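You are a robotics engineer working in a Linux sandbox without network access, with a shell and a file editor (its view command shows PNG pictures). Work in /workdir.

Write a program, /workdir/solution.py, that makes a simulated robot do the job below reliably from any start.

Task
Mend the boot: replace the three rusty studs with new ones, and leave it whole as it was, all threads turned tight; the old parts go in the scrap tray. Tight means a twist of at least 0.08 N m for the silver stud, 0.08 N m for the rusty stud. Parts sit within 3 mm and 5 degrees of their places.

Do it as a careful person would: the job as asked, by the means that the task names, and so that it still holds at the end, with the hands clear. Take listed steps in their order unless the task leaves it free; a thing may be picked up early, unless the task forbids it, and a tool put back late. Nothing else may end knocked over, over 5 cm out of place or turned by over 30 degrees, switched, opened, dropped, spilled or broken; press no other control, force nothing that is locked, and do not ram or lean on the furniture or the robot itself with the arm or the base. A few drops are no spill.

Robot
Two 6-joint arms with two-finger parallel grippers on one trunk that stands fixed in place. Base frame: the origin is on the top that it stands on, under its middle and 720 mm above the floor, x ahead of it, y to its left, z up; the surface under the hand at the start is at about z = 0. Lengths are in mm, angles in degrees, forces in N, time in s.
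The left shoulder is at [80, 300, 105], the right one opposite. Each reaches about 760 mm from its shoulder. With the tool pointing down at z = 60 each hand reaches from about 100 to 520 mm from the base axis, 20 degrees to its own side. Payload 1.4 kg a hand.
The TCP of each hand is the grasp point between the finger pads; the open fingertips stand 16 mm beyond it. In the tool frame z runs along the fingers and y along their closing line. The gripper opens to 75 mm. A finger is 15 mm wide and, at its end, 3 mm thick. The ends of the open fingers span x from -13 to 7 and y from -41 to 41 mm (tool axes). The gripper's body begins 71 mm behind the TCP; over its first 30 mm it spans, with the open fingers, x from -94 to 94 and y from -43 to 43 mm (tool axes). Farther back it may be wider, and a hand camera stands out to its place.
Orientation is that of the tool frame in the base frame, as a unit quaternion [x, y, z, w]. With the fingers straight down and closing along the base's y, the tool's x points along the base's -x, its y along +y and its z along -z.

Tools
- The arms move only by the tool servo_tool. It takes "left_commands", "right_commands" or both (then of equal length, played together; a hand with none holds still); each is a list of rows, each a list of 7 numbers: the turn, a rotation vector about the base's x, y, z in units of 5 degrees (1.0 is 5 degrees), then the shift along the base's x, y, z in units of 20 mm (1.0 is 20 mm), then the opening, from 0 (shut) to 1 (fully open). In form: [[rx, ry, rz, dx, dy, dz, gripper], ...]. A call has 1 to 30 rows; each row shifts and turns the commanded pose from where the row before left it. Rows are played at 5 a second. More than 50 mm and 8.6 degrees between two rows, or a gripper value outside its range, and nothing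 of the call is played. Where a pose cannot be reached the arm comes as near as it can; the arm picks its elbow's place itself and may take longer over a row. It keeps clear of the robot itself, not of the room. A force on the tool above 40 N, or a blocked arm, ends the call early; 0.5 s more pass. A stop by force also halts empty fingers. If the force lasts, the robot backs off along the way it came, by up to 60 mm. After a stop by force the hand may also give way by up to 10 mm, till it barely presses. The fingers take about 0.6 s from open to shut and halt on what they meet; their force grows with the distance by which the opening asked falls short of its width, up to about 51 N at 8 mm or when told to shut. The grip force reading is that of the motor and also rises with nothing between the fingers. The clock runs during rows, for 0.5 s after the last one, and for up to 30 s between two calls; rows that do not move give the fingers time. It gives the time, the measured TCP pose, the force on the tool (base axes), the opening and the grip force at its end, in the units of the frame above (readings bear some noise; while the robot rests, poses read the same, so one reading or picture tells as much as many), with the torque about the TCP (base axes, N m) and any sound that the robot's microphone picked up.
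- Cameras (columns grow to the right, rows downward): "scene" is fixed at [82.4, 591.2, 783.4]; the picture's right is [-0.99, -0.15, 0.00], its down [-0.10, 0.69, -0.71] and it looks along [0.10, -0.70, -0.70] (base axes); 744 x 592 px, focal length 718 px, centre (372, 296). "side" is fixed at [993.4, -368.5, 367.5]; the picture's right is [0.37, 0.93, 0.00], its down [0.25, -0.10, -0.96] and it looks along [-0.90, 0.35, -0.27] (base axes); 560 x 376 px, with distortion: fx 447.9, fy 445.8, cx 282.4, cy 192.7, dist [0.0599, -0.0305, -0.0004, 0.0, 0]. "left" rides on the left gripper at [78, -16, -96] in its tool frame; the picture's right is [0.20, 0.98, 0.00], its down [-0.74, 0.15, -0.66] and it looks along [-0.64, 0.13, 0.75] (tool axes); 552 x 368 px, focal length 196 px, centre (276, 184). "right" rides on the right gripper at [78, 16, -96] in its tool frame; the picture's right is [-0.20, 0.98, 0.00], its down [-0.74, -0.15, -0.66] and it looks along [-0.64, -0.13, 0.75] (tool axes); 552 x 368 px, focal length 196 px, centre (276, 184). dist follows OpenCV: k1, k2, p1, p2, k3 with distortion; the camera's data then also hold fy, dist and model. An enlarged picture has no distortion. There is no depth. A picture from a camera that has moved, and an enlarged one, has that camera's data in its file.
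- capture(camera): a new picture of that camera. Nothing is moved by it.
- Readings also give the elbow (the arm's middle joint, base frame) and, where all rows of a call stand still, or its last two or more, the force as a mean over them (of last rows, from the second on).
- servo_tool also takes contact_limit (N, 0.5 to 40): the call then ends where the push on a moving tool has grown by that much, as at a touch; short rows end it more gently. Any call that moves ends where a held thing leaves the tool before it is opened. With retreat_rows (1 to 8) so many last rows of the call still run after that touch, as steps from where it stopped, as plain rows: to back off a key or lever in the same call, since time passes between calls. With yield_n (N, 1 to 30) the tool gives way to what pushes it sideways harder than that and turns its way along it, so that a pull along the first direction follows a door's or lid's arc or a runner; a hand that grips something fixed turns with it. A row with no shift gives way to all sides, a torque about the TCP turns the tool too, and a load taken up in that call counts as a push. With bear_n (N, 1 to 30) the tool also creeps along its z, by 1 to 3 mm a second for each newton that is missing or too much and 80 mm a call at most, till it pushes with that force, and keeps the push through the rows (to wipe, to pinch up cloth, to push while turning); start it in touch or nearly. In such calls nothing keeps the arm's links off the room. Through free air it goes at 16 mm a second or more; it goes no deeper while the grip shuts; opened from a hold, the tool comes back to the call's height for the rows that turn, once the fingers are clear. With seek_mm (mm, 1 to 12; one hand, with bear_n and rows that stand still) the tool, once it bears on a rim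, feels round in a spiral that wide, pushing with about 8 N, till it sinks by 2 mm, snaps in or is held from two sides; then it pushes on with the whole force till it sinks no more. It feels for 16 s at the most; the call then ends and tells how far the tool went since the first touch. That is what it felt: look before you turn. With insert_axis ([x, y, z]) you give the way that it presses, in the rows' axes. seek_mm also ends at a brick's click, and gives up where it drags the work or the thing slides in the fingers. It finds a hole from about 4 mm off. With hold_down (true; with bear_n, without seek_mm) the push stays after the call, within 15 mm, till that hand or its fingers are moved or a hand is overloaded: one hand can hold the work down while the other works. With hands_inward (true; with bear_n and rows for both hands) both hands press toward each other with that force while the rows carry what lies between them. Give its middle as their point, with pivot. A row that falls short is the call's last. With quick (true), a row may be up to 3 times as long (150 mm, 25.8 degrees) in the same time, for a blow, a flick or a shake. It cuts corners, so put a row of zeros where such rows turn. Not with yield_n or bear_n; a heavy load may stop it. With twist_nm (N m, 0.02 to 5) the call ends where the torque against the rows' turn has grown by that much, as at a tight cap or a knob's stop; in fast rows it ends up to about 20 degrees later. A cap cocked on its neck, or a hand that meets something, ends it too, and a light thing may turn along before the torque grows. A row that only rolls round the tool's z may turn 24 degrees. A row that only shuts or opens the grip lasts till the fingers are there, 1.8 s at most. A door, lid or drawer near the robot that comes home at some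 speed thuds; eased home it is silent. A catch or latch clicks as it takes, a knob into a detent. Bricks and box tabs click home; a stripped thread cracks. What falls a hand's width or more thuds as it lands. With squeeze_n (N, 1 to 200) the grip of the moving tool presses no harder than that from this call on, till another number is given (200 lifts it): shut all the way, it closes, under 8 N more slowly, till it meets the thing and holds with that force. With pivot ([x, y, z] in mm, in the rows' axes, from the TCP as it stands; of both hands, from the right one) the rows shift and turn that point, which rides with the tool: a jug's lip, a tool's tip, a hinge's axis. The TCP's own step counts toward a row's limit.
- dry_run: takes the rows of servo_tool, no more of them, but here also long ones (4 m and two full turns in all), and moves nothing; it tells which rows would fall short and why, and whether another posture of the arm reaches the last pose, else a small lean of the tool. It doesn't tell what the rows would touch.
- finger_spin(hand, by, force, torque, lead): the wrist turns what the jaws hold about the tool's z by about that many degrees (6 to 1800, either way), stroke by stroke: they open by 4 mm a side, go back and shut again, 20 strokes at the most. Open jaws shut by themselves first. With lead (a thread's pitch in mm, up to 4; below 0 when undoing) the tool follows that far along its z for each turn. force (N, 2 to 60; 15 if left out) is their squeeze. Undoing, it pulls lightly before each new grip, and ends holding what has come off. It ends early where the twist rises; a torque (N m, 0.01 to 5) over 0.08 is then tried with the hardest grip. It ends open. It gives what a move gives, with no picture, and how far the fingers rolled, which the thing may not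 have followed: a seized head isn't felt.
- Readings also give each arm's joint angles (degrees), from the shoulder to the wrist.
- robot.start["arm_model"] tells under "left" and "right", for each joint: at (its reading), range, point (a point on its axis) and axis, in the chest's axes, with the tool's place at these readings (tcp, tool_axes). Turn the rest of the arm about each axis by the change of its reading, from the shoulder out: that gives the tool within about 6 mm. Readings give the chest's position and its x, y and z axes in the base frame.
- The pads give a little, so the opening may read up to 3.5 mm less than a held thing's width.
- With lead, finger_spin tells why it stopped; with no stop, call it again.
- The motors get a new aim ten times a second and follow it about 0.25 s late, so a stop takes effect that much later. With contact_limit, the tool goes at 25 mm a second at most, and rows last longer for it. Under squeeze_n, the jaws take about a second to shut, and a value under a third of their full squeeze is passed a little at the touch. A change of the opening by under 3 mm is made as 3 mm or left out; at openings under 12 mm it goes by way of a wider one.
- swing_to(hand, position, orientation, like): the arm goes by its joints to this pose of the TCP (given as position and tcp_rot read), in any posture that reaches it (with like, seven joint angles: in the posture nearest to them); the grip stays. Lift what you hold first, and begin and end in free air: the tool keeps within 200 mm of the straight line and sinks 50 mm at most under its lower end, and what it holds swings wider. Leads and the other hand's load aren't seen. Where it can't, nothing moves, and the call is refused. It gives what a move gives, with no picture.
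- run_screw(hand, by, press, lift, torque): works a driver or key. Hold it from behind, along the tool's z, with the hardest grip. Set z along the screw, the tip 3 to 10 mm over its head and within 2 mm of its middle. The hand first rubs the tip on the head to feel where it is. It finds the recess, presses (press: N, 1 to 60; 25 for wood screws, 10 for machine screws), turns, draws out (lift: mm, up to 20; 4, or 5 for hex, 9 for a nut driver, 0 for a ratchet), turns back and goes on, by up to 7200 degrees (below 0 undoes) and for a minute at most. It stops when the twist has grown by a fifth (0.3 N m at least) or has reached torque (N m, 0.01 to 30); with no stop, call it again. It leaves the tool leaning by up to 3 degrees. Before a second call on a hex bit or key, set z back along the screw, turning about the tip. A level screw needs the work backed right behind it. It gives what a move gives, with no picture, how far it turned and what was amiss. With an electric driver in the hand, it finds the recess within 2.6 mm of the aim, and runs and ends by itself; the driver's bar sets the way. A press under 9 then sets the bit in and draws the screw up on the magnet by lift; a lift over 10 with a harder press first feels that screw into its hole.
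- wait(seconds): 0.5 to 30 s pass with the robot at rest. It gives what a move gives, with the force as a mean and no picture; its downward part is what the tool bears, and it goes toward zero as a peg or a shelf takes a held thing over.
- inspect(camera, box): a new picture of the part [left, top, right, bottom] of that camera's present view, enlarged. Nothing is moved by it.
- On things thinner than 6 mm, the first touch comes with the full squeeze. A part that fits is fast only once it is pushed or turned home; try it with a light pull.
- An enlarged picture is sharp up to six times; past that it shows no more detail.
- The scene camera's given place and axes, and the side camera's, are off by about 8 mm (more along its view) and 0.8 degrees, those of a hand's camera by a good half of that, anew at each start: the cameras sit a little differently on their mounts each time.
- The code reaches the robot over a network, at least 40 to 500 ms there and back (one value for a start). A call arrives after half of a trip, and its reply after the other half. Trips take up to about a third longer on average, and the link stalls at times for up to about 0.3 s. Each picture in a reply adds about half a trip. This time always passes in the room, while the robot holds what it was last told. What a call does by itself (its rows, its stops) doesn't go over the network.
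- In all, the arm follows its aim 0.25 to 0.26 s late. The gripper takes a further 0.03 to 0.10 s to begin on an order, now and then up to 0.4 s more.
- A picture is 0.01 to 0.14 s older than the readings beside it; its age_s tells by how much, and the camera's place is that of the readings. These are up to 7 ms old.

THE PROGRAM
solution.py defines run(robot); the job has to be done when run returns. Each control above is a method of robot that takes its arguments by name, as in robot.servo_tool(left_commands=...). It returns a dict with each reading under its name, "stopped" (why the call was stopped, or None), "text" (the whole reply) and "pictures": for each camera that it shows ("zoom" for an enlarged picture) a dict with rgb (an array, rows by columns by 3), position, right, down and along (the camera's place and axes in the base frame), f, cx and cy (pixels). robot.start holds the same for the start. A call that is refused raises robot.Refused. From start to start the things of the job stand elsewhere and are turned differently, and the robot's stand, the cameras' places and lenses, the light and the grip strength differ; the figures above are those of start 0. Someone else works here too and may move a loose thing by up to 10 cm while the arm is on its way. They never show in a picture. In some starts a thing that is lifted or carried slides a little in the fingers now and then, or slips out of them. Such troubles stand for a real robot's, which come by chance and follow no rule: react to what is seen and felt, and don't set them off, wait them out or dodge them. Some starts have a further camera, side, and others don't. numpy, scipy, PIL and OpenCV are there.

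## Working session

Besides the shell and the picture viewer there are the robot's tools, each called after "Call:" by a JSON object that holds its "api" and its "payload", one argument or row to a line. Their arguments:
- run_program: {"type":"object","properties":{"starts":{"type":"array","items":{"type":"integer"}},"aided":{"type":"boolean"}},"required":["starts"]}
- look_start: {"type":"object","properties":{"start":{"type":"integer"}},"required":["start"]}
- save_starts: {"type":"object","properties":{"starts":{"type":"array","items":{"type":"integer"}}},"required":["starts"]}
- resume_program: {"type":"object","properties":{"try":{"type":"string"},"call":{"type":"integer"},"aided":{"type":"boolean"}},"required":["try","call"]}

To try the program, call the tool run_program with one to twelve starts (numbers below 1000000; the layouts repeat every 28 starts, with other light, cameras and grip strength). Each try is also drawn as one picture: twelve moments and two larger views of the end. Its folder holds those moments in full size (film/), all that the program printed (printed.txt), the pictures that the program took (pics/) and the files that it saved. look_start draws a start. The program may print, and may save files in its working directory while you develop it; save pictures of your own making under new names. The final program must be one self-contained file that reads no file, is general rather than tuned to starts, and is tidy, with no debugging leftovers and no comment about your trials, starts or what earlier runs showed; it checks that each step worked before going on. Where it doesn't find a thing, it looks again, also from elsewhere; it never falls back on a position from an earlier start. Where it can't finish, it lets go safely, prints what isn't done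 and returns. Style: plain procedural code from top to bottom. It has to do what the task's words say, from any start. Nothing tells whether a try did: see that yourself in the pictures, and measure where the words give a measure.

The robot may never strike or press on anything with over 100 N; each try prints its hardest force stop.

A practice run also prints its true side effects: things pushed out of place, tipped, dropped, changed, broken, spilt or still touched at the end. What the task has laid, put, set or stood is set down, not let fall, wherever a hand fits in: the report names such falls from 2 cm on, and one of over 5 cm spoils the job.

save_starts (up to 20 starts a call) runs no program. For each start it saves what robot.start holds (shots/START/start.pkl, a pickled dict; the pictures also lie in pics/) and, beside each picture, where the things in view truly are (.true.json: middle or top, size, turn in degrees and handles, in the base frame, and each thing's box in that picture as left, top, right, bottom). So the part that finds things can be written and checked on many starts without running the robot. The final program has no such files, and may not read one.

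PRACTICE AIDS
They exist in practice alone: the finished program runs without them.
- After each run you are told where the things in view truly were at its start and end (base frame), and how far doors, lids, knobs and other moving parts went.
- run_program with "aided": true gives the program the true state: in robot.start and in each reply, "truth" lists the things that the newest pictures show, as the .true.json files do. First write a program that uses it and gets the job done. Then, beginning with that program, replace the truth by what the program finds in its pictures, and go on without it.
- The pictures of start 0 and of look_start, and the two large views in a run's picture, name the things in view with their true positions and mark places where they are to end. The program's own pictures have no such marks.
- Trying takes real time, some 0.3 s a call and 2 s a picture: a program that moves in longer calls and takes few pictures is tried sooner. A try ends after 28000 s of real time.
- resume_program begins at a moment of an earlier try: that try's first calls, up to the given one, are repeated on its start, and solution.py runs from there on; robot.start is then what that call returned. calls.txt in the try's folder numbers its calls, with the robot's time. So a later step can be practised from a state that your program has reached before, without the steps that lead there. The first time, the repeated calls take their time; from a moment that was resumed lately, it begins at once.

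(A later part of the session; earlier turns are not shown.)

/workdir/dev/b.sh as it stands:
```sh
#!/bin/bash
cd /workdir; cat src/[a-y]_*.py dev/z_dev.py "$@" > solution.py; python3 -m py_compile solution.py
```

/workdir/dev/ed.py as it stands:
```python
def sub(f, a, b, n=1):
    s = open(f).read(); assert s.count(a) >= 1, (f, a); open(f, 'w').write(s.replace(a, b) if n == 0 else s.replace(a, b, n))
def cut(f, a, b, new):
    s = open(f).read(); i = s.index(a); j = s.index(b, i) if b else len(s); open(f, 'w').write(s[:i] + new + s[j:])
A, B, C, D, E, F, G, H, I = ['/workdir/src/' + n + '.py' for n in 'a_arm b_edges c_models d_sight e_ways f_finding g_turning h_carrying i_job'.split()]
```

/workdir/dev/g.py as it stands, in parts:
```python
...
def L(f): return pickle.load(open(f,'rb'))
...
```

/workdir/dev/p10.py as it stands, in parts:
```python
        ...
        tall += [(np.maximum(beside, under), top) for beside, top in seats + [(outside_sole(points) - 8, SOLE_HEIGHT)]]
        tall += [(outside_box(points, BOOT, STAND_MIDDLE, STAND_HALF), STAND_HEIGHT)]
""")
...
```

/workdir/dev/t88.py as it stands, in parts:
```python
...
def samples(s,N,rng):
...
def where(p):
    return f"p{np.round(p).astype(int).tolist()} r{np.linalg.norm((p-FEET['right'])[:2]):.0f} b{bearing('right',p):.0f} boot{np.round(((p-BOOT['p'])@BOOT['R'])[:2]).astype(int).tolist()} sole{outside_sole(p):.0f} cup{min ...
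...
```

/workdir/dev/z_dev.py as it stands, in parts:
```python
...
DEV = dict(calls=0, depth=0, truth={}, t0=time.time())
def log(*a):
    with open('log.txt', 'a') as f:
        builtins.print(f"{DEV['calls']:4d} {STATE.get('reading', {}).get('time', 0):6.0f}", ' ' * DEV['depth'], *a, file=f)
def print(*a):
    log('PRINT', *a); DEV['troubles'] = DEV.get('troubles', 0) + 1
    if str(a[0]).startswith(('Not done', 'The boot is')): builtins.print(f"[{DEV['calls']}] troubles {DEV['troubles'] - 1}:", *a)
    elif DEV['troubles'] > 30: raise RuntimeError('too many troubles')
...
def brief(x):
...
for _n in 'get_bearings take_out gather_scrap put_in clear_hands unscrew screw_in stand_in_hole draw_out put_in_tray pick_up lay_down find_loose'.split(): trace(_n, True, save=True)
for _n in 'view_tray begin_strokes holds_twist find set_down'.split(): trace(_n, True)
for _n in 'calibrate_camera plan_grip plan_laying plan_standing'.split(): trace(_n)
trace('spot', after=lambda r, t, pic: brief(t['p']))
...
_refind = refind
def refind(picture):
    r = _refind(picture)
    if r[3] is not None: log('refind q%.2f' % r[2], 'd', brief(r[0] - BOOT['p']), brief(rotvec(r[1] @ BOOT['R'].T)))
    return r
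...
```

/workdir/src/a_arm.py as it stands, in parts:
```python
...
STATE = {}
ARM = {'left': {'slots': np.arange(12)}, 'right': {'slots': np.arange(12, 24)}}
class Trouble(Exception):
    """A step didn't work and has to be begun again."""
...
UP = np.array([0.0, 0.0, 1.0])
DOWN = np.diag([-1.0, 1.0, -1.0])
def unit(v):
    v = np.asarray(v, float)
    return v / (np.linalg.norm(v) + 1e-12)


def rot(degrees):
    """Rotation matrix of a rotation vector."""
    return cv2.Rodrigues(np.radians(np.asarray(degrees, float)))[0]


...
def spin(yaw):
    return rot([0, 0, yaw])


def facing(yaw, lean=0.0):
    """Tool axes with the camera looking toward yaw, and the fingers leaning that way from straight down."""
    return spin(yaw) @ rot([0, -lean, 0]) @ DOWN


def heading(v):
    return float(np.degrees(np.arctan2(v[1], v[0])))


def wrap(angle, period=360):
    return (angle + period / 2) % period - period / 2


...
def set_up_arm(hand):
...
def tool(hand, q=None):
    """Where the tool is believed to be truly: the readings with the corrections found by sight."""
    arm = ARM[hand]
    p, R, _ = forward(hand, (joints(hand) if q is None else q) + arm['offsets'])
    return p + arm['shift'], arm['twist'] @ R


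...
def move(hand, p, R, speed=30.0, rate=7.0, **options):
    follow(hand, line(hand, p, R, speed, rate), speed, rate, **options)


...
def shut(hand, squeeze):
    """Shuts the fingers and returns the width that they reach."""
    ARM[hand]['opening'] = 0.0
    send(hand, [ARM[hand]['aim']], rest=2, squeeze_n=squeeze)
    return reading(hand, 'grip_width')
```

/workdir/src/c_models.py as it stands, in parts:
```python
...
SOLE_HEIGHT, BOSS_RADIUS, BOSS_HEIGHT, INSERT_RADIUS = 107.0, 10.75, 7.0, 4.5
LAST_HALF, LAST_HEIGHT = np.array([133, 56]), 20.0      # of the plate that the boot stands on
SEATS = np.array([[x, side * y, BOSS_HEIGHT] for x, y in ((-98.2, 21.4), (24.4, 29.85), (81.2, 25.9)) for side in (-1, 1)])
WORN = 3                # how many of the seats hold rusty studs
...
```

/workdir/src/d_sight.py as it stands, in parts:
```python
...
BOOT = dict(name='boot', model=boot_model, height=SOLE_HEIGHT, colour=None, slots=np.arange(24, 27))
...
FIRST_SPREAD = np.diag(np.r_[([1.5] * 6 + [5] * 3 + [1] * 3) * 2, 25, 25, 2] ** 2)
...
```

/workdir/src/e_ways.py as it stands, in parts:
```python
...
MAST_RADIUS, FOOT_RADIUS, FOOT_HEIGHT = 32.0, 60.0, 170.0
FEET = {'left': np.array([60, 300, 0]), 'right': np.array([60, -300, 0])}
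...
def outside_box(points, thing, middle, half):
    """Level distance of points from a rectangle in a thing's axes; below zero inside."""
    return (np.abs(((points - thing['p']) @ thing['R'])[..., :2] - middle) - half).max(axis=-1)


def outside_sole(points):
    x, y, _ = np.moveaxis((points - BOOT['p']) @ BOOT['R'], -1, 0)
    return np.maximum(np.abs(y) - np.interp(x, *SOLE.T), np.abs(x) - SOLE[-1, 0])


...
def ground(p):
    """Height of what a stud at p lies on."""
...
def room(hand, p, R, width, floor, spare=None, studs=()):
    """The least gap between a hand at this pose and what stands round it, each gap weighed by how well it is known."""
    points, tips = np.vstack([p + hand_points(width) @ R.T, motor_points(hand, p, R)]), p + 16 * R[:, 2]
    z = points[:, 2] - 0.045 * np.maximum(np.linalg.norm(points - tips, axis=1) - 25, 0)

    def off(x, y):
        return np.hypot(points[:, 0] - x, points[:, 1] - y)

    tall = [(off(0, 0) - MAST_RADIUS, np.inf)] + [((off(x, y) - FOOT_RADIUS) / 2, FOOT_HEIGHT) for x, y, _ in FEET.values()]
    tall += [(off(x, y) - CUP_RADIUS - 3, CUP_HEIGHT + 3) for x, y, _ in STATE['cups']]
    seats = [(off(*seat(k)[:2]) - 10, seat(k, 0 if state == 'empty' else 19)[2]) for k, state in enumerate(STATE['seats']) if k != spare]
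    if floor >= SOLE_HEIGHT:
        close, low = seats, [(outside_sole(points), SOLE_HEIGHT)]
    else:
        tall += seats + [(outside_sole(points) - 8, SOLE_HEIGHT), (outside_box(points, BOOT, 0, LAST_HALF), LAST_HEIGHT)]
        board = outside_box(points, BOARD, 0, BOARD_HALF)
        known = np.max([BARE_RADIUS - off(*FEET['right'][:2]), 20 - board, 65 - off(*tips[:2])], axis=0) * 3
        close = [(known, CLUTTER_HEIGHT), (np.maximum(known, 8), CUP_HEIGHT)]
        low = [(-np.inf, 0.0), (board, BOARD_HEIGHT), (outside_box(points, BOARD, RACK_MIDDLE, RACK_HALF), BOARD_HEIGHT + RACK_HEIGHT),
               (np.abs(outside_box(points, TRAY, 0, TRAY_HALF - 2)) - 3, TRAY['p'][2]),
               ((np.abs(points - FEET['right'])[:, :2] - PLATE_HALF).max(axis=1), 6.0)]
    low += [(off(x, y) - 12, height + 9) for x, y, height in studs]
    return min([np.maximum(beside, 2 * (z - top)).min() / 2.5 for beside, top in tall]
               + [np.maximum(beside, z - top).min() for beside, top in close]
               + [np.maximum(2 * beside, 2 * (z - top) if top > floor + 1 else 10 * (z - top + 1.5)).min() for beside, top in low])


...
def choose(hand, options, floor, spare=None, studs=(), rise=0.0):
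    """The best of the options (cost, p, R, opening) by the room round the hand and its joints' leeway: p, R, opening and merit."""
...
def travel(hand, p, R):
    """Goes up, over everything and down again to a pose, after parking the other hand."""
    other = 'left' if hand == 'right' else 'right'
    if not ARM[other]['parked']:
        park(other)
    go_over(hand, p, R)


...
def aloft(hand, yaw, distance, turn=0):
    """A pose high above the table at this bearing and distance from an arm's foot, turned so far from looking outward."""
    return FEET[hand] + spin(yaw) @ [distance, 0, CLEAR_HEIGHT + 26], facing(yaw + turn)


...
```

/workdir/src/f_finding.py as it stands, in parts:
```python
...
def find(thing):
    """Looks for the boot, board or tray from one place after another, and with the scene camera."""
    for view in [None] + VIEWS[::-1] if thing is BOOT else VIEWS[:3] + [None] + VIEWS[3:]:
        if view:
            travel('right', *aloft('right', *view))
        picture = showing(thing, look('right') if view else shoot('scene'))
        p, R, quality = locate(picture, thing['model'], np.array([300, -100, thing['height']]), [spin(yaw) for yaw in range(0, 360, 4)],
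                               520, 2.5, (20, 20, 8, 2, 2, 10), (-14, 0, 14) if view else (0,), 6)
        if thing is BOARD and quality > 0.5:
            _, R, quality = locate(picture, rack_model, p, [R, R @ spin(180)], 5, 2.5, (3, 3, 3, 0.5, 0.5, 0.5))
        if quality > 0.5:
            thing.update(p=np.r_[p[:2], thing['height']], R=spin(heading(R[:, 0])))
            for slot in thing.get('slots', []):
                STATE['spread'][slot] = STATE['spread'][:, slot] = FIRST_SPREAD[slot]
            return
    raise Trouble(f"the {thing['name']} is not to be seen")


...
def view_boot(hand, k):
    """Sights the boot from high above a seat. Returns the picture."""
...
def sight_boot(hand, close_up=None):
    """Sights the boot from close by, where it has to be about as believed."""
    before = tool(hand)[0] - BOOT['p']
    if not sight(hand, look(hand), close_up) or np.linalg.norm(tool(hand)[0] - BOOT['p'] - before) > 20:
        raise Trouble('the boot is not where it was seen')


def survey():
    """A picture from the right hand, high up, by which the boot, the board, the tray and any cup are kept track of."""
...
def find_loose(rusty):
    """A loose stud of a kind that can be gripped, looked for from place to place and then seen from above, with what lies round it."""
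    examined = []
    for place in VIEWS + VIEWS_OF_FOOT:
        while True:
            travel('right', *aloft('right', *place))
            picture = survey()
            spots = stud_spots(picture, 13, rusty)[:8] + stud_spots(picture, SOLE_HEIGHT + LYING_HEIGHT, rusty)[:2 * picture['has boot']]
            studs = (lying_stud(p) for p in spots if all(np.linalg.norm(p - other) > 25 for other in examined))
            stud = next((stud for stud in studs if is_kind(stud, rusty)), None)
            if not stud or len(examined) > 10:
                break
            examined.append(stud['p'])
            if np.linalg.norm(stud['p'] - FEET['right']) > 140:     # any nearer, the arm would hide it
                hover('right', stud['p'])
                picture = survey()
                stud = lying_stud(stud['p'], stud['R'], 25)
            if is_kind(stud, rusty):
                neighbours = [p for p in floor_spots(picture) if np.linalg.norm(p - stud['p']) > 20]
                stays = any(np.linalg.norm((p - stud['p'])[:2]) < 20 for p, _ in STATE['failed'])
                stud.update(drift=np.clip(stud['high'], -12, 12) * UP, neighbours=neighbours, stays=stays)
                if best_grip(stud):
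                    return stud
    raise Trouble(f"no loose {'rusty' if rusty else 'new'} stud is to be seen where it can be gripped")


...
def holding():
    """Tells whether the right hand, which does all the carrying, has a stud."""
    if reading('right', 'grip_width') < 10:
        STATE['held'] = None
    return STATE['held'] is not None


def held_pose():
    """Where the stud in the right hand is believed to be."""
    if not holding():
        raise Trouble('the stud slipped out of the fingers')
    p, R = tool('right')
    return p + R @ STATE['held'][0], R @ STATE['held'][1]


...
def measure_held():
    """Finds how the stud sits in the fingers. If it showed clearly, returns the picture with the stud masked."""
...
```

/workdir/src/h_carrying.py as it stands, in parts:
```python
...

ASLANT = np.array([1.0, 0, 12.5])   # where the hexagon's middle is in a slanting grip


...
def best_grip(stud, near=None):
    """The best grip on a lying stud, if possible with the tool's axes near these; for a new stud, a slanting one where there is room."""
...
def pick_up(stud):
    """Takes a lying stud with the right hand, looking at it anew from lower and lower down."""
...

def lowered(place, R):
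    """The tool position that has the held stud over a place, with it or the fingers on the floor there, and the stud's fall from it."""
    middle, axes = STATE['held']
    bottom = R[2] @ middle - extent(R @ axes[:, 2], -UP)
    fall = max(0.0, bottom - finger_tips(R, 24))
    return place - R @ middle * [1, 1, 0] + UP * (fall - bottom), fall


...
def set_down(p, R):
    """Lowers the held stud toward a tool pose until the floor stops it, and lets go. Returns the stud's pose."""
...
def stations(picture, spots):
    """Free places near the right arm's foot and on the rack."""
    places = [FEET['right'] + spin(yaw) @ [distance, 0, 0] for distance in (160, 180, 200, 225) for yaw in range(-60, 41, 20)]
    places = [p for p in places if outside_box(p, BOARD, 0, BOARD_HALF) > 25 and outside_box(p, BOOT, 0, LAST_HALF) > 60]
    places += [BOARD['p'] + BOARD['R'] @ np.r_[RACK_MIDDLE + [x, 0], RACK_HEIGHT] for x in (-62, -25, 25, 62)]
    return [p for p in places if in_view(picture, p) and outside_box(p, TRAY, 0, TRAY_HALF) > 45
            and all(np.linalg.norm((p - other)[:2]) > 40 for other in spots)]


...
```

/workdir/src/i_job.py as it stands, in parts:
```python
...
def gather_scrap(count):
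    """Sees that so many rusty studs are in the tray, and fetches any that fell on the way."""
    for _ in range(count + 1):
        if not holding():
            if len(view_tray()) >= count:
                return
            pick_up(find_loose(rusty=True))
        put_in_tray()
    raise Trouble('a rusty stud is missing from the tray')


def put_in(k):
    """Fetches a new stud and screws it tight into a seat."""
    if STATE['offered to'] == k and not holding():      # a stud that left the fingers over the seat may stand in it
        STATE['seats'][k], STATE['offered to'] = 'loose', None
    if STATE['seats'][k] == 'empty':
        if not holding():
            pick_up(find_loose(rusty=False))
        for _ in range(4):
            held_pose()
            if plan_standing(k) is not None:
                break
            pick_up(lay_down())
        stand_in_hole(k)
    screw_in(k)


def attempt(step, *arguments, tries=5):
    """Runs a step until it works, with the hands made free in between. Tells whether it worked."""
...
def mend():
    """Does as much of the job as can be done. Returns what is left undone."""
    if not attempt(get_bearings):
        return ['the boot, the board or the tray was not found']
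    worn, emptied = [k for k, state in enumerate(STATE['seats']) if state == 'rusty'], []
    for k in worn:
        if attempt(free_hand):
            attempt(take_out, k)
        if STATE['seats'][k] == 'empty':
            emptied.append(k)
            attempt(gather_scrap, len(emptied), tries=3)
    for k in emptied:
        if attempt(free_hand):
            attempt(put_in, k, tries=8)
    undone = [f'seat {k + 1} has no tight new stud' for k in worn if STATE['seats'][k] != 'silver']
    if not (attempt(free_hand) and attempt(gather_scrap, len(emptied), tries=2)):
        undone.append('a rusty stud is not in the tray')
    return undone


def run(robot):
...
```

```bash
cd /workdir/dev; cat > p11.py <<'E'
from ed import *
sub(C, "LAST_HALF, LAST_HEIGHT = np.array([133, 56]), 20.0      # of the plate that the boot stands on\n",
    "STAND_MIDDLE, STAND_HALF, STAND_HEIGHT = np.array([-23, 0]), np.array([104, 56]), 18.0      # of the plate that the boot stands on\n")
sub(E, "(outside_box(points, BOOT, 0, LAST_HALF), LAST_HEIGHT)", "(outside_box(points, BOOT, STAND_MIDDLE, STAND_HALF), STAND_HEIGHT)")
sub(H, "outside_box(p, BOOT, 0, LAST_HALF) > 60", "outside_sole(p) > 72")
sub(F, """            for slot in thing.get('slots', []):
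                STATE['spread'][slot] = STATE['spread'][:, slot] = FIRST_SPREAD[slot]
            return
""", """            doubt_anew(thing)
            return
""")
sub(D, '''def refind(picture):''', '''def doubt_anew(thing):
    """Makes a thing's place as uncertain as at first."""
    for slot in thing.get('slots', []):
        STATE['spread'][slot] = STATE['spread'][:, slot] = FIRST_SPREAD[slot]


def refind(picture):''')
sub(F, """            if np.linalg.norm(stud['p'] - FEET['right']) > 140:     # any nearer, the arm would hide it
""", """            under_toe = outside_sole(stud['p']) < 10 and ground(stud['p']) == 0
            if np.linalg.norm(stud['p'] - FEET['right']) > 140 and not under_toe:     # else the arm or the boot would hide it
""")
sub(F, "                if best_grip(stud):\n", "                if turn_needed(stud) is not None:\n")
sub(H, '''def lowered(place, R):''', '''def turned_boot(turn):
    """The boot's pose once its toe has been pushed round by so much."""
    return dict(p=BOOT['p'] + (np.eye(3) - spin(turn)) @ BOOT['R'] @ PIVOT, R=spin(turn) @ BOOT['R'])


def turn_needed(stud):
    """By how much the boot has to be turned to leave room for a grip on a stud, if possible toward the robot. None if that is no help."""
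    pose, inward = dict(BOOT), np.sign(np.cross(BOOT['p'], BOOT['R'][:, 0])[2])
    for turn in inward * np.array([0, 8, 14, -8, 20, -14, -20]):
        BOOT.update(turned_boot(turn))
        fine = (turn == 0 or outside_box(np.zeros(3), BOOT, STAND_MIDDLE, STAND_HALF) > 2 * MAST_RADIUS) and best_grip(stud)
        BOOT.update(pose)
        if fine:
            return turn + 5 * np.sign(turn)


def turn_boot(yaw):
    """Pushes the boot's toe sideways with the shut fingers until the boot points that way."""
    for _ in range(4):
        view_boot('right', 4)
        turn = wrap(yaw - heading(BOOT['R'][:, 0]))
        if abs(turn) < 3.5:
            return
        away, touching = np.array([0, -20 * np.sign(turn), 0]), np.array([70, -50 * np.sign(turn), -14])
        turns = [(lean / 20, facing(yaw - turn / 2 + flip, lean)) for flip in (0, 180) for lean in (0, 10, 20, 30)]
        pose = choose('right', [(cost, BOOT['p'] + BOOT['R'] @ (touching + away) - 16 * R[:, 2], R, 0) for cost, R in turns], SOLE_HEIGHT)
        if not pose:
            raise Trouble("the boot's toe is out of reach")
        R = pose[1]
        shut('right', 10)
        travel('right', pose[0] + 40 * UP, R)
        sight_boot('right')
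        move('right', BOOT['p'] + BOOT['R'] @ (touching + away) - 16 * R[:, 2], R, speed=8)
        BOOT.update(turned_boot(turn))
        doubt_anew(BOOT)
        for place in (touching, touching + away):
            move('right', BOOT['p'] + BOOT['R'] @ place - 16 * R[:, 2], R, speed=4, free=False)
    raise Trouble('the boot did not turn')


def fetch(rusty):
    """Finds a loose stud and picks it up, after turning the boot's toe aside if that is in the way."""
    stud = find_loose(rusty)
    turn = turn_needed(stud)
    if turn:
        STATE.setdefault('first yaw', heading(BOOT['R'][:, 0]))
        turn_boot(STATE['first yaw'] + np.clip(wrap(heading(BOOT['R'][:, 0]) + turn - STATE['first yaw']), -28, 28))
        stud = find_loose(rusty)
    pick_up(stud)


def lowered(place, R):''')
sub(H, "ASLANT = np.array([1.0, 0, 12.5])   # where the hexagon's middle is in a slanting grip\n",
       "ASLANT = np.array([1.0, 0, 12.5])   # where the hexagon's middle is in a slanting grip\n"
       "PIVOT = np.array([-100, 0, 0])      # about which the boot turns when its toe is pushed sideways\n")
sub(I, "pick_up(find_loose(rusty=True))", "fetch(rusty=True)")
sub(I, "pick_up(find_loose(rusty=False))", "fetch(rusty=False)")
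sub(I, """        undone.append('a rusty stud is not in the tray')
""", """        undone.append('a rusty stud is not in the tray')
    if 'first yaw' in STATE and not attempt(turn_boot, STATE['first yaw']):
        undone.append('the boot is not turned back')
""")
E
python p11.py; sed -i "s/for _n in 'view_tray begin_strokes/for _n in 'turn_boot view_tray begin_strokes/; s/for _n in 'calibrate_camera plan_grip/for _n in 'turn_needed calibrate_camera plan_grip/" z_dev.py
cat > t89.py <<'E'
from t88 import *
bad=L(f'bad{sys.argv[1]}_0.pkl'); rng=np.random.default_rng(0); o=[]
for s,st in bad:
    next(samples(s,5,rng)); t=turn_needed(st); o.append(t)
    if t is None: print(s,where(st['p']),'NONE')
print([None if t is None else int(t) for t in o])
E
export OMP_NUM_THREADS=1 OPENBLAS_NUM_THREADS=1; (timeout 550 python t89.py 0 > o1.txt 2>&1 &  timeout 550 python t89.py 1 > o2.txt 2>&1; wait); cat o1.txt o2.txt | cut -c1-200
```

```text
10 p[229, -58, 8] r295 b55 boot[97, 1] sole-35 cup999 NONE
[-13, 0, -19, 25, 13, 0, -13, 0, 13, 0, -25, -19, 13, 13, -13, -13, None, -19, 13, -13, 0, 0]
[-19, -13, -25, 0, -13, -19, 19, 13, 0, 25, -13, 0, -13, -13, 0, -19, 0, -13, 19, 19, 13, 19, -19, 0, 0, 0, -13, -25, 0, 19, 0, 0, -25]
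```

```bash
cd /workdir/dev; cat > e22.py <<'E'


def true_boot():
    t = [t for t in DEV['truth'].get('now', []) if t['name'] == 'football boot']
    return t and (t[0]['centre'], t[0]['yaw'], t[0].get('tilt'))
_vb = view_boot
def view_boot(hand, k):
    before = BOOT['p'].copy(), heading(BOOT['R'][:, 0]); r = _vb(hand, k)
    log('BOOT predicted', brief(before), 'seen', brief((BOOT['p'], heading(BOOT['R'][:, 0]))), 'TRUE', true_boot()); return r

def main(robot):
    global stud_spots
    STATE.update({'robot': robot, 'reading': robot.start, 'seats': ['unknown'] * len(SEATS), 'spread': FIRST_SPREAD.copy(),
                  'held': None, 'offered to': None, 'cups': [], 'failed': []})
    for hand in ARM: set_up_arm(hand)
    attempt(get_bearings)
    rng, all_spots, out = np.random.default_rng(int(BOOT['p'][0] * 7)), stud_spots, []
    yaw0 = heading(BOOT['R'][:, 0])
    def get():
        if not holding(): fetch(False)
        held_pose()
    def lay(place, where):
        travel('right', *aloft('right', -10, 140)); survey(); measure_held()
        options = []
        for d in (0, 8, 16):
            q = place + unit((place - BOOT['p']) * [1, 1, 0]) * d
            for yaw, lean, side in itertools.product(range(0, 360, 15), (0, 12, -12, 25, -25, 36, -36), (0, 12, -12, 24, -24)):
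                R = spin(yaw) @ rot([side, -lean, 0]) @ DOWN; p, fall = lowered(q, R); options.append((d + fall / 2 + 3 * abs((R @ STATE['held'][1])[2, 2]), p, R, 30))
        pose = choose('right', options, 0.0, rise=15)
        if not pose: raise Trouble('cannot lay')
        travel('right', pose[0] + 35 * UP, pose[1]); where.append(set_down(*pose[:2])[0])
    for _ in range(2):
        where = []; stud_spots = all_spots; STATE['failed'] = []
        local = np.array([rng.uniform(103, 135), rng.uniform(-8, 40), -SOLE_HEIGHT]); place = BOOT['p'] + BOOT['R'] @ local
        if not (attempt(turn_boot, yaw0 - 27, tries=2) and attempt(get) and attempt(lay, place, where, tries=1) and attempt(turn_boot, yaw0, tries=2)):
            out.append('x'); attempt(free_hand); continue
        STATE.pop('first yaw', None); log('CRAMPED', where[0], 'sole %.0f' % outside_sole(where[0]))
        stud_spots = lambda pic, h, r: [p for p in all_spots(pic, h, r) if np.linalg.norm((p - where[0])[:2]) < 45]
        n = DEV.get('troubles', 0); ok = attempt(get, tries=3); stud_spots = all_spots
        log('RESULT', ok, DEV.get('troubles', 0) - n); out.append(f"{'ok' if ok else 'FAIL'}{DEV.get('troubles', 0) - n}")
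        attempt(free_hand); attempt(turn_boot, yaw0, tries=2)
    attempt(free_hand); attempt(clear_hands); builtins.print(out)
E
cd ..; dev/b.sh dev/e22.py
```

```text
(no output)
```

Call:
{"api": "run_program", "payload": {
  "starts": [423,426,429,430,435,425],
  "aided": true
}}

```text
start 423: the program ran to its end; ended at 291 s after 147 calls; force stops 0; side effects: none; picture: runs/036_start423/film.png
truly, at the start (base frame, mm): football boot middle [196.0, 57.0, 57.0], turned -86.0 degrees; silver stud middle [232.0, -287.0, 9.0], turned 91.0 degrees; silver stud middle [212.0, 157.0, 120.0], turned -86.0 degrees; silver stud middle [168.0, 31.0, 120.0], turned -86.0 degrees; silver stud middle [228.0, -115.0, 9.0], turned -60.0 degrees; silver stud middle [340.0, -369.0, 9.0], turned 179.0 degrees; silver stud middle [227.0, -22.0, 120.0], turned -86.0 degrees; rusty stud middle [169.0, 154.0, 120.0], turned -86.0 degrees; rusty stud middle [228.0, 35.0, 120.0], turned -86.0 degrees; rusty stud middle [175.0, -26.0, 120.0], turned -86.0 degrees; scrap tray top [430.0, -236.0, 12.0], turned -88.0 degrees; black right sandal middle [416.0, 360.0, 40.0], turned 136.0 degrees; scrap tray middle [430.0, -236.0, 19.0], turned -88.0 degrees; stud board middle [390.0, -237.0, 9.0], turned -88.0 degrees; pale blue toothbrush middle [415.0, 191.0, 7.0], turned 95.0 degrees; cream brush cup middle [310.0, -470.0, 48.0], turned -90.0 degrees
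truly, at the end (base frame, mm): football boot middle [169.0, 51.0, 57.0], turned -102.0 degrees; silver stud middle [232.0, -287.0, 9.0], turned 91.0 degrees; silver stud middle [210.0, 143.0, 120.0], turned -102.0 degrees; silver stud middle [134.0, 33.0, 120.0], turned -102.0 degrees; silver stud middle [228.0, -115.0, 9.0], turned -60.0 degrees; silver stud middle [340.0, -369.0, 9.0], turned 179.0 degrees; silver stud middle [178.0, -34.0, 120.0], turned -102.0 degrees; rusty stud middle [168.0, 152.0, 120.0], turned -102.0 degrees; rusty stud middle [193.0, 21.0, 120.0], turned -102.0 degrees; rusty stud middle [127.0, -24.0, 120.0], turned -102.0 degrees; scrap tray top [430.0, -236.0, 12.0], turned -88.0 degrees; cream brush cup middle [310.0, -470.0, 48.0], turned -90.0 degrees; stud board middle [390.0, -237.0, 9.0], turned -88.0 degrees; scrap tray middle [430.0, -236.0, 19.0], turned -88.0 degrees; black right sandal middle [416.0, 360.0, 40.0], turned 136.0 degrees; sponge middle [450.0, -510.0, 16.0]
truly, parts that move: steel pump dish slides from 0 (shut) to 6 (open) mm: -0 at the start, -0 to -0 on the way, -0 at the end
['x', 'x']

start 426: the program ran to its end; ended at 268 s after 149 calls; force stops 0; side effects: none; picture: runs/036_start426/film.png
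truly, at the start (base frame, mm): football boot middle [225.0, 54.0, 57.0], turned -95.0 degrees; silver stud middle [218.0, -122.0, 9.0], turned 167.0 degrees; silver stud middle [255.0, 150.0, 120.0], turned -95.0 degrees; silver stud middle [193.0, 32.0, 120.0], turned -95.0 degrees; silver stud middle [204.0, -215.0, 9.0], turned -77.0 degrees; silver stud middle [264.0, -378.0, 9.0], turned 28.0 degrees; silver stud middle [243.0, -29.0, 120.0], turned -95.0 degrees; rusty stud middle [212.0, 154.0, 120.0], turned -95.0 degrees; rusty stud middle [252.0, 27.0, 120.0], turned -95.0 degrees; rusty stud middle [191.0, -25.0, 120.0], turned -95.0 degrees; scrap tray top [427.0, -214.0, 12.0], turned -81.0 degrees; black right sandal middle [416.0, 360.0, 40.0], turned 136.0 degrees; scrap tray middle [427.0, -214.0, 19.0], turned -81.0 degrees; stud board middle [388.0, -220.0, 9.0], turned -81.0 degrees; pale blue toothbrush middle [415.0, 191.0, 7.0], turned 95.0 degrees; cream brush cup middle [310.0, -470.0, 48.0], turned -90.0 degrees
truly, at the end (base frame, mm): football boot middle [199.0, 51.0, 57.0], turned -110.0 degrees; silver stud middle [218.0, -122.0, 9.0], turned 167.0 degrees; silver stud middle [253.0, 137.0, 120.0], turned -110.0 degrees; silver stud middle [162.0, 38.0, 120.0], turned -110.0 degrees; silver stud middle [204.0, -215.0, 9.0], turned -77.0 degrees; silver stud middle [264.0, -378.0, 9.0], turned 28.0 degrees; silver stud middle [196.0, -34.0, 120.0], turned -110.0 degrees; rusty stud middle [212.0, 151.0, 120.0], turned -110.0 degrees; rusty stud middle [219.0, 18.0, 120.0], turned -110.0 degrees; rusty stud middle [147.0, -16.0, 120.0], turned -110.0 degrees; scrap tray top [427.0, -214.0, 12.0], turned -81.0 degrees; cream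 brush cup middle [310.0, -470.0, 48.0], turned -90.0 degrees; stud board middle [388.0, -220.0, 9.0], turned -81.0 degrees; black right sandal middle [416.0, 360.0, 40.0], turned 136.0 degrees; scrap tray middle [427.0, -214.0, 19.0], turned -81.0 degrees; sponge middle [450.0, -510.0, 16.0]
['x', 'x']

start 429: the program ran to its end; ended at 274 s after 153 calls; force stops 0; side effects: none; picture: runs/036_start429/film.png
truly, at the start (base frame, mm): football boot middle [223.0, 47.0, 57.0], turned -81.0 degrees; silver stud middle [307.0, -102.0, 9.0], turned -96.0 degrees; silver stud middle [229.0, 147.0, 120.0], turned -81.0 degrees; silver stud middle [198.0, 18.0, 120.0], turned -81.0 degrees; silver stud middle [235.0, -109.0, 9.0], turned -121.0 degrees; silver stud middle [280.0, -387.0, 9.0], turned -4.0 degrees; silver stud middle [262.0, -29.0, 120.0], turned -81.0 degrees; rusty stud middle [186.0, 140.0, 120.0], turned -81.0 degrees; rusty stud middle [257.0, 28.0, 120.0], turned -81.0 degrees; rusty stud middle [211.0, -38.0, 120.0], turned -81.0 degrees; scrap tray top [412.0, -237.0, 12.0], turned -97.0 degrees; black right sandal middle [416.0, 360.0, 40.0], turned 136.0 degrees; scrap tray middle [412.0, -237.0, 19.0], turned -97.0 degrees; stud board middle [373.0, -232.0, 9.0], turned -97.0 degrees; pale blue toothbrush middle [415.0, 191.0, 7.0], turned 95.0 degrees; cream brush cup middle [310.0, -470.0, 48.0], turned -90.0 degrees
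truly, at the end (base frame, mm): football boot middle [197.0, 37.0, 57.0], turned -96.0 degrees; silver stud middle [307.0, -102.0, 9.0], turned -96.0 degrees; silver stud middle [228.0, 133.0, 120.0], turned -96.0 degrees; silver stud middle [165.0, 16.0, 120.0], turned -96.0 degrees; silver stud middle [235.0, -109.0, 9.0], turned -121.0 degrees; silver stud middle [280.0, -387.0, 9.0], turned -4.0 degrees; silver stud middle [215.0, -47.0, 120.0], turned -96.0 degrees; rusty stud middle [185.0, 137.0, 120.0], turned -96.0 degrees; rusty stud middle [224.0, 10.0, 120.0], turned -96.0 degrees; rusty stud middle [163.0, -41.0, 120.0], turned -96.0 degrees; scrap tray top [412.0, -237.0, 12.0], turned -97.0 degrees; stud board middle [373.0, -232.0, 9.0], turned -97.0 degrees; cream brush cup middle [310.0, -470.0, 48.0], turned -90.0 degrees; scrap tray middle [412.0, -237.0, 19.0], turned -97.0 degrees; black right sandal middle [416.0, 360.0, 40.0], turned 136.0 degrees; sponge middle [450.0, -510.0, 16.0]
['x', 'x']

start 430: the program ran to its end; ended at 339 s after 154 calls; force stops 0; side effects: none; picture: runs/036_start430/film.png
truly, at the start (base frame, mm): football boot middle [194.0, 32.0, 57.0], turned -69.0 degrees; silver stud middle [190.0, -395.0, 9.0], turned -66.0 degrees; silver stud middle [179.0, 132.0, 120.0], turned -69.0 degrees; silver stud middle [175.0, -2.0, 120.0], turned -69.0 degrees; silver stud middle [213.0, -152.0, 17.0], turned -88.0 degrees; silver stud middle [310.0, -107.0, 9.0], turned -2.0 degrees; silver stud middle [247.0, -35.0, 120.0], turned -69.0 degrees; rusty stud middle [139.0, 116.0, 120.0], turned -69.0 degrees; rusty stud middle [231.0, 20.0, 120.0], turned -69.0 degrees; rusty stud middle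 [199.0, -53.0, 120.0], turned -69.0 degrees; scrap tray top [327.0, -253.0, 12.0], turned -95.0 degrees; black right sandal middle [366.0, 360.0, 40.0], turned 136.0 degrees; scrap tray middle [327.0, -253.0, 19.0], turned -95.0 degrees; pale blue toothbrush middle [365.0, 191.0, 7.0], turned 95.0 degrees; black sandal sole middle [503.0, -286.0, 15.0], turned -91.0 degrees; stud board middle [288.0, -250.0, 9.0], turned -95.0 degrees
truly, at the end (base frame, mm): football boot middle [170.0, 17.0, 57.0], turned -84.0 degrees; silver stud middle [190.0, -395.0, 9.0], turned -66.0 degrees; silver stud middle [182.0, 118.0, 120.0], turned -84.0 degrees; silver stud middle [143.0, -10.0, 120.0], turned -84.0 degrees; silver stud middle [213.0, -152.0, 17.0], turned -88.0 degrees; silver stud middle [310.0, -107.0, 9.0], turned -2.0 degrees; silver stud middle [204.0, -61.0, 120.0], turned -84.0 degrees; rusty stud middle [139.0, 113.0, 120.0], turned -84.0 degrees; rusty stud middle [203.0, -4.0, 120.0], turned -84.0 degrees; rusty stud middle [153.0, -66.0, 120.0], turned -84.0 degrees; scrap tray top [327.0, -253.0, 12.0], turned -95.0 degrees; scrap tray middle [327.0, -253.0, 19.0], turned -95.0 degrees; stud board middle [288.0, -250.0, 9.0], turned -95.0 degrees; black right sandal middle [366.0, 360.0, 40.0], turned 136.0 degrees; cream brush cup middle [260.0, -470.0, 48.0], turned -90.0 degrees; black sandal sole middle [503.0, -286.0, 15.0], turned -91.0 degrees
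truly, parts that move: steel pump dish slides from 0 (shut) to 6 (open) mm: -0 at the start, -0 to -0 on the way, -0 at the end
['x', 'x']

start 435: the program ran to its end; ended at 258 s after 148 calls; force stops 0; side effects: none; picture: runs/036_start435/film.png
truly, at the start (base frame, mm): football boot middle [177.0, 43.0, 57.0], turned -76.0 degrees; silver stud middle [206.0, -227.0, 9.0], turned -99.0 degrees; silver stud middle [173.0, 143.0, 120.0], turned -76.0 degrees; silver stud middle [154.0, 11.0, 120.0], turned -76.0 degrees; silver stud middle [244.0, -170.0, 17.0], turned 69.0 degrees; silver stud middle [220.0, -139.0, 9.0], turned 62.0 degrees; silver stud middle [222.0, -30.0, 120.0], turned -76.0 degrees; rusty stud middle [132.0, 133.0, 120.0], turned -76.0 degrees; rusty stud middle [212.0, 26.0, 120.0], turned -76.0 degrees; rusty stud middle [172.0, -43.0, 120.0], turned -76.0 degrees; scrap tray top [367.0, -178.0, 12.0], turned -13.0 degrees; black right sandal middle [416.0, 360.0, 40.0], turned 136.0 degrees; stud board middle [335.0, -255.0, 9.0], turned -90.0 degrees; pale blue toothbrush middle [415.0, 191.0, 7.0], turned 95.0 degrees; scrap tray middle [367.0, -178.0, 19.0], turned -13.0 degrees; black sandal sole middle [567.0, -230.0, 15.0], turned -72.0 degrees
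truly, at the end (base frame, mm): football boot middle [147.0, 30.0, 57.0], turned -92.0 degrees; silver stud middle [206.0, -227.0, 9.0], turned -99.0 degrees; silver stud middle [172.0, 128.0, 120.0], turned -92.0 degrees; silver stud middle [116.0, 7.0, 120.0], turned -92.0 degrees; silver stud middle [244.0, -170.0, 17.0], turned 69.0 degrees; silver stud middle [220.0, -139.0, 9.0], turned 62.0 degrees; silver stud middle [170.0, -52.0, 120.0], turned -92.0 degrees; rusty stud middle [129.0, 130.0, 120.0], turned -92.0 degrees; rusty stud middle [176.0, 5.0, 120.0], turned -92.0 degrees; rusty stud middle [119.0, -50.0, 120.0], turned -92.0 degrees; scrap tray top [367.0, -178.0, 12.0], turned -13.0 degrees; stud board middle [335.0, -255.0, 9.0], turned -90.0 degrees; cream brush cup middle [310.0, -470.0, 48.0], turned -90.0 degrees; scrap tray middle [367.0, -178.0, 19.0], turned -13.0 degrees; black right sandal middle [416.0, 360.0, 40.0], turned 136.0 degrees; sponge middle [450.0, -510.0, 16.0]
['x', 'x']

start 425: the program ran to its end; ended at 315 s after 153 calls; force stops 0; side effects: none; picture: runs/036_start425/film.png
truly, at the start (base frame, mm): football boot middle [149.0, 56.0, 57.0], turned -75.0 degrees; silver stud middle [346.0, -349.0, 17.0], turned 37.0 degrees; silver stud middle [143.0, 157.0, 120.0], turned -75.0 degrees; silver stud middle [126.0, 24.0, 120.0], turned -75.0 degrees; silver stud middle [204.0, -345.0, 9.0], turned 59.0 degrees; silver stud middle [229.0, -139.0, 9.0], turned 2.0 degrees; silver stud middle [195.0, -16.0, 120.0], turned -75.0 degrees; rusty stud middle [102.0, 145.0, 120.0], turned -75.0 degrees; rusty stud middle [184.0, 40.0, 120.0], turned -75.0 degrees; rusty stud middle [145.0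, -30.0, 120.0], turned -75.0 degrees; scrap tray top [431.0, -185.0, 12.0], turned 117.0 degrees; black right sandal middle [416.0, 360.0, 40.0], turned 136.0 degrees; stud board middle [398.0, -254.0, 9.0], turned -86.0 degrees; pale blue toothbrush middle [415.0, 191.0, 7.0], turned 95.0 degrees; scrap tray middle [431.0, -185.0, 19.0], turned 117.0 degrees; cream brush cup middle [310.0, -470.0, 48.0], turned -90.0 degrees
truly, at the end (base frame, mm): football boot middle [118.0, 44.0, 57.0], turned -92.0 degrees; silver stud middle [346.0, -349.0, 17.0], turned 37.0 degrees; silver stud middle [142.0, 142.0, 120.0], turned -92.0 degrees; silver stud middle [87.0, 20.0, 120.0], turned -92.0 degrees; silver stud middle [204.0, -345.0, 9.0], turned 59.0 degrees; silver stud middle [229.0, -139.0, 9.0], turned 2.0 degrees; silver stud middle [141.0, -38.0, 120.0], turned -92.0 degrees; rusty stud middle [99.0, 143.0, 120.0], turned -92.0 degrees; rusty stud middle [147.0, 18.0, 120.0], turned -92.0 degrees; rusty stud middle [89.0, -37.0, 120.0], turned -92.0 degrees; scrap tray top [431.0, -185.0, 12.0], turned 117.0 degrees; stud board middle [398.0, -254.0, 9.0], turned -86.0 degrees; cream brush cup middle [310.0, -470.0, 48.0], turned -90.0 degrees; black right sandal middle [416.0, 360.0, 40.0], turned 136.0 degrees; scrap tray middle [431.0, -185.0, 19.0], turned 117.0 degrees; sponge middle [450.0, -510.0, 16.0]
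truly, parts that move: steel pump dish slides from 0 (shut) to 6 (open) mm: -0 at the start, -0 to -0 on the way, -0 at the end
['x', 'x']
```

```bash
cd /workdir/runs; sed -n '/> turn_boot/,$p' 036_start423/log.txt | grep -v "refind\|cups" | head -36 | sed 's/  */ /g' | cut -c1-185; for d in 036_start4{25,30}; do grep -E "PRINT|BOOT|STOP|ODD|SOUND" $d/log.txt | sed -n 3,9p | sed 's/  */ /g' | cut -c1-150; done
```

```text
 13 26 > turn_boot(-112.93)
 14 37 go_over(right, [171.7,-50.1,181.0], <y66 z[0.0,0.0,-1.0]>) = None -> r [169.2,-50.5,180.9] <y66 z[0.03,0.08,-1.0]> F[-1.4, -2.2, -1.0] Tz0.03 w75.1 g0.1 
 15 37 BOOT predicted ([200.0,51.0,107.0], -85.93) seen ([200.1,52.0,107.0], -86.01) TRUE ([196.0, 57.0, 57.0], -86.0, 0)
 16 44 shut(right, 10) = 0.30 -> r [170.8,-48.3,181.0] <y66 z[0.04,0.08,-1.0]> F[0.1, 0.3, -0.2] Tz-0.01 w0.3 g0.0 
 17 46 go_over(right, [274.4,-15.7,148.8], <y81 z[0.03,0.17,-0.98]>) = None -> r [272.8,-16.0,145.8] <y80 z[0.02,0.16,-0.99]> F[-0.6, -0.4, -0.4] Tz-0.01 w0.3 g0.1 
 19 48 move(right, [274.3,-15.2,108.8], <y81 z[0.03,0.17,-0.98]>) = None -> r [272.8,-16.3,106.1] <y80 z[0.02,0.16,-0.99]> F[2.1, 2.3, 0.3] Tz0.04 w0.3 g0.1 
 20 54 move(right, [172.5,-26.5,108.8], <y81 z[0.03,0.17,-0.98]>) = None -> r [213.8,-26.2,118.1] <y79 z[0.2,0.17,-0.96]> F[10.6, 0.3, 1.7] Tz0.07 w0.0 g0.0 
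 21 57 move(right, [190.9,-34.3,108.8], <y81 z[0.03,0.17,-0.98]>) = None -> r [215.8,-28.1,116.5] <y80 z[0.14,0.2,-0.97]> F[3.9, -0.4, 7.3] Tz-0.01 w0.0 g0.0 
 22 60 go_over(right, [96.1,-24.3,181.0], <y83 z[0.0,0.0,-1.0]>) = None -> r [95.5,-25.4,182.1] <y83 z[0.01,0.1,-0.99]> F[0.0, -0.6, -0.3] Tz0.01 w0.3 g0.1 
 23 60 BOOT predicted ([154.2,60.2,107.0], -112.95) seen ([184.8,44.7,107.0], -95.81) TRUE ([179.0, 53.0, 57.0], -96.0, 0)
 24 62 shut(right, 10) = 0.30 -> r [95.5,-28.8,179.3] <y83 z[0.02,0.1,-1.0]> F[-0.4, -1.2, -1.5] Tz-0.02 w0.3 g0.1 
 25 65 go_over(right, [247.4,-32.1,149.0], <y76 z[0.0,0.0,-1.0]>) = None -> r [245.6,-33.0,150.6] <y76 z[0.01,0.03,-1.0]> F[-0.8, -1.4, -0.1] Tz-0.02 w0.3 g0.2 
 27 67 move(right, [243.9,-29.0,109.0], <y76 z[0.0,0.0,-1.0]>) = None -> r [241.8,-29.6,106.9] <y76 z[-0.01,-0.01,-1.0]> F[0.5, 0.5, 0.0] Tz0.04 w0.3 g0.2 
 28 72 move(right, [171.3,-28.4,109.0], <y76 z[0.0,0.0,-1.0]>) = None -> r [206.9,-29.6,110.8] <y75 z[0.13,-0.01,-0.99]> F[8.6, 0.4, 5.0] Tz-0.06 w0.0 g0.0 
 29 74 move(right, [189.7,-36.3,109.0], <y76 z[0.0,0.0,-1.0]>) = None -> r [210.0,-31.0,110.2] <y76 z[0.08,0.01,-1.0]> F[6.6, 2.8, 4.8] Tz-0.1 w0.0 g0.0 
 30 76 go_over(right, [94.7,-28.5,181.0], <y83 z[0.0,0.0,-1.0]>) = None -> r [94.4,-29.6,178.5] <y83 z[0.02,0.09,-1.0]> F[0.6, 1.2, 0.5] Tz0.0 w0.3 g0.1 
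 31 76 BOOT predicted ([153.1,55.7,107.0], -113.26) seen ([179.5,45.8,107.0], -98.84) TRUE ([174.0, 52.0, 57.0], -99.0, 0)
 32 79 shut(right, 10) = 0.30 -> r [94.7,-30.4,178.0] <y82 z[0.02,0.08,-1.0]> F[1.0, 1.8, 0.7] Tz0.02 w0.3 g0.1 
 33 82 go_over(right, [237.9,-34.1,149.0], <y74 z[0.0,0.0,-1.0]>) = None -> r [237.9,-33.8,149.5] <y74 z[0.01,0.02,-1.0]> F[-0.5, 0.2, 1.5] Tz-0.04 w0.3 g0.0 
 35 84 move(right, [236.7,-32.2,109.0], <y74 z[0.0,0.0,-1.0]>) = None -> r [236.1,-32.3,107.8] <y74 z[-0.01,-0.0,-1.0]> F[0.9, -0.3, 0.4] Tz0.04 w0.3 g0.1 
 36 88 move(right, [173.5,-29.7,109.0], <y74 z[0.0,0.0,-1.0]>) = None -> r [206.3,-30.4,110.0] <y74 z[0.12,-0.01,-0.99]> F[8.5, -0.1, 4.0] Tz0.01 w0.0 g0.0 
 37 90 move(right, [191.9,-37.5,109.0], <y74 z[0.0,0.0,-1.0]>) = None -> r [209.1,-32.0,109.3] <y74 z[0.07,0.02,-1.0]> F[4.0, 2.1, 2.2] Tz-0.02 w0.3 g0.1 
 38 92 go_over(right, [96.5,-30.5,181.0], <y82 z[0.0,0.0,-1.0]>) = None -> r [95.5,-26.4,180.5] <y82 z[0.01,0.09,-1.0]> F[0.5, 2.1, 0.8] Tz0.0 w0.3 g0.1 
 39 92 BOOT predicted ([154.5,54.2,107.0], -112.75) seen ([179.4,45.9,107.0], -99.76) TRUE ([173.0, 52.0, 57.0], -99.0, 0)
 40 95 shut(right, 10) = 0.30 -> r [96.1,-26.8,179.4] <y82 z[0.02,0.09,-1.0]> F[-0.9, 1.9, 0.9] Tz-0.04 w0.3 g0.0 
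 41 98 go_over(right, [236.5,-34.9,149.0], <y74 z[0.0,0.0,-1.0]>) = None -> r [235.4,-36.6,148.8] <y74 z[0.01,0.01,-1.0]> F[-1.7, -2.4, -0.9] Tz-0.03 w0.3 g0.0 
 43 100 move(right, [235.1,-33.3,109.0], <y74 z[0.0,0.0,-1.0]>) = None -> r [234.7,-33.9,109.7] <y73 z[0.0,-0.0,-1.0]> F[1.9, 2.1, 1.2] Tz0.0 w0.3 g0.0 
 44 104 move(right, [174.7,-30.1,109.0], <y74 z[0.0,0.0,-1.0]>) = None -> r [205.9,-32.7,110.1] <y73 z[0.12,-0.01,-0.99]> F[7.4, 0.8, 4.0] Tz-0.05 w0.0 g0.0 
 45 106 move(right, [193.2,-37.9,109.0], <y74 z[0.0,0.0,-1.0]>) = None -> r [209.2,-35.1,109.3] <y73 z[0.06,0.01,-1.0]> F[3.8, 0.7, -0.1] Tz-0.03 w0.3 g0.1 
 45 106 PRINT turn_boot: the boot did not turn
 46 107 > turn_boot(-112.93)
 47 110 go_over(right, [97.6,-30.9,181.0], <y82 z[0.0,0.0,-1.0]>) = None -> r [100.2,-29.4,181.5] <y82 z[0.02,0.09,-1.0]> F[0.6, -0.8, -1.0] Tz0.02 w31.3 g0.0 
 48 110 BOOT predicted ([155.7,53.8,107.0], -112.76) seen ([179.0,45.4,107.0], -100.62) TRUE ([172.0, 51.0, 57.0], -100.0, 0)
 49 114 shut(right, 10) = 0.00 -> r [100.3,-29.7,181.1] <y82 z[0.02,0.08,-1.0]> F[2.2, 0.2, 0.2] Tz0.0 w0.0 g28.2 
 50 117 go_over(right, [232.6,-44.0,146.9], <y73 z[0.14,0.48,-0.87]>) = None -> r [230.4,-43.3,147.5] <y73 z[0.14,0.47,-0.87]> F[1.5, 1.6, 0.6] Tz-0.05 w0.0 g27.8 
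 52 119 move(right, [231.6,-41.4,106.9], <y73 z[0.14,0.48,-0.87]>) = None -> r [230.4,-41.6,106.4] <y74 z[0.14,0.48,-0.86]> F[0.2, 0.5, 1.9] Tz0.03 w0.0 g28.3 
 16 40 BOOT predicted ([145.6,57.5,107.0], -75.21) seen ([144.8,57.3,107.0], -74.79) TRUE ([149.0, 56.0, 57.0], -75.0, 0)
 24 63 BOOT predicted ([96.0,52.7,107.0], -102.66) seen ([128.9,41.7,107.0], -85.80) TRUE ([131.0, 47.0, 57.0], -85.0, 0)
 32 81 BOOT predicted ([99.7,46.6,107.0], -102.17) seen ([127.9,42.3,107.0], -88.11) TRUE ([127.0, 46.0, 57.0], -87.0, 0)
 40 98 BOOT predicted ([101.7,45.9,107.0], -102.16) seen ([127.4,42.9,107.0], -89.72) TRUE ([125.0, 45.0, 57.0], -88.0, 0)
 46 112 PRINT turn_boot: the boot did not turn
 53 128 BOOT predicted ([104.4,45.8,107.0], -102.08) seen ([123.7,42.5,107.0], -89.95) TRUE ([123.0, 45.0, 57.0], -89.0, 0)
 61 144 BOOT predicted ([101.1,46.0,107.0], -102.03) seen ([120.8,43.7,107.0], -90.99) TRUE ([122.0, 45.0, 57.0], -90.0, 0)
 13 26 BOOT predicted ([180.9,31.1,107.0], -70.53) seen ([177.8,33.7,107.0], -69.66) TRUE ([194.0, 32.0, 57.0], -69.0, 0)
 20 50 BOOT predicted ([177.8,33.7,107.0], -69.66) seen ([176.8,32.6,107.0], -69.50) TRUE ([194.0, 32.0, 57.0], -69.0, 0)
 29 76 BOOT predicted ([129.4,22.2,107.0], -97.24) seen ([162.3,13.5,107.0], -78.82) TRUE ([181.0, 23.0, 57.0], -78.0, 0)
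 37 95 BOOT predicted ([132.2,12.6,107.0], -96.58) seen ([159.5,9.3,107.0], -82.71) TRUE ([176.0, 20.0, 57.0], -81.0, 0)
 45 113 BOOT predicted ([135.9,9.6,107.0], -96.60) seen ([161.3,7.7,107.0], -83.34) TRUE ([176.0, 20.0, 57.0], -81.0, 0)
 51 128 PRINT turn_boot: the boot did not turn
 54 132 BOOT predicted ([138.4,8.0,107.0], -96.66) seen ([162.8,4.4,107.0], -85.22) TRUE ([173.0, 19.0, 57.0], -82.0, 0)
```

```bash
cd /workdir/dev; cat > p12.py <<'E'
from ed import *
cut(H, "def turn_boot(yaw):", "def fetch(rusty):", '''def push_to(place, R):
    """Pushes the right fingertips to a place, aiming beyond it by as much as the arm gives way."""
    lead = np.zeros(3)
    while np.linalg.norm(lead) < 70:
        move('right', place + lead - 16 * R[:, 2], R, speed=6, free=False)
        p_now, R_now = tool('right')
        error = place - p_now - 16 * R_now[:, 2]
        if error @ unit(lead if lead.any() else error) < 4:
            return
        lead += unit(error) * min(20.0, np.linalg.norm(error))


def turn_boot(yaw):
    """Pushes the boot's toe sideways with the shut fingers until the boot points that way."""
    for _ in range(4):
        view_boot('right', 4)
        turn = wrap(yaw - heading(BOOT['R'][:, 0]))
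        if abs(turn) < 4:
            return
        beside, touching = (np.array([70, -np.sign(turn) * y, -17]) for y in (70, 50))
        turns = [(lean / 20, facing(yaw - turn / 2 + flip, lean)) for flip in (0, 180) for lean in (0, 10, 20, 30)]
        pose = choose('right', [(cost, BOOT['p'] + BOOT['R'] @ beside - 16 * R[:, 2], R, 0) for cost, R in turns], SOLE_HEIGHT)
        if not pose:
            raise Trouble("the boot's toe is out of reach")
        p, R = pose[:2]
        shut('right', 10)
        travel('right', p + 45 * UP, R)
        sight_boot('right')
        move('right', BOOT['p'] + BOOT['R'] @ beside - 16 * R[:, 2], R, speed=8)
        BOOT.update(turned_boot(turn))
        doubt_anew(BOOT)
        push_to(BOOT['p'] + BOOT['R'] @ touching, R)
        move('right', tool('right')[0] + BOOT['R'] @ (beside - touching), R, speed=6, free=False)
    raise Trouble('the boot did not turn')


''')
E
python p12.py; cd ..; dev/b.sh dev/e22.py
```

```text
(no output)
```

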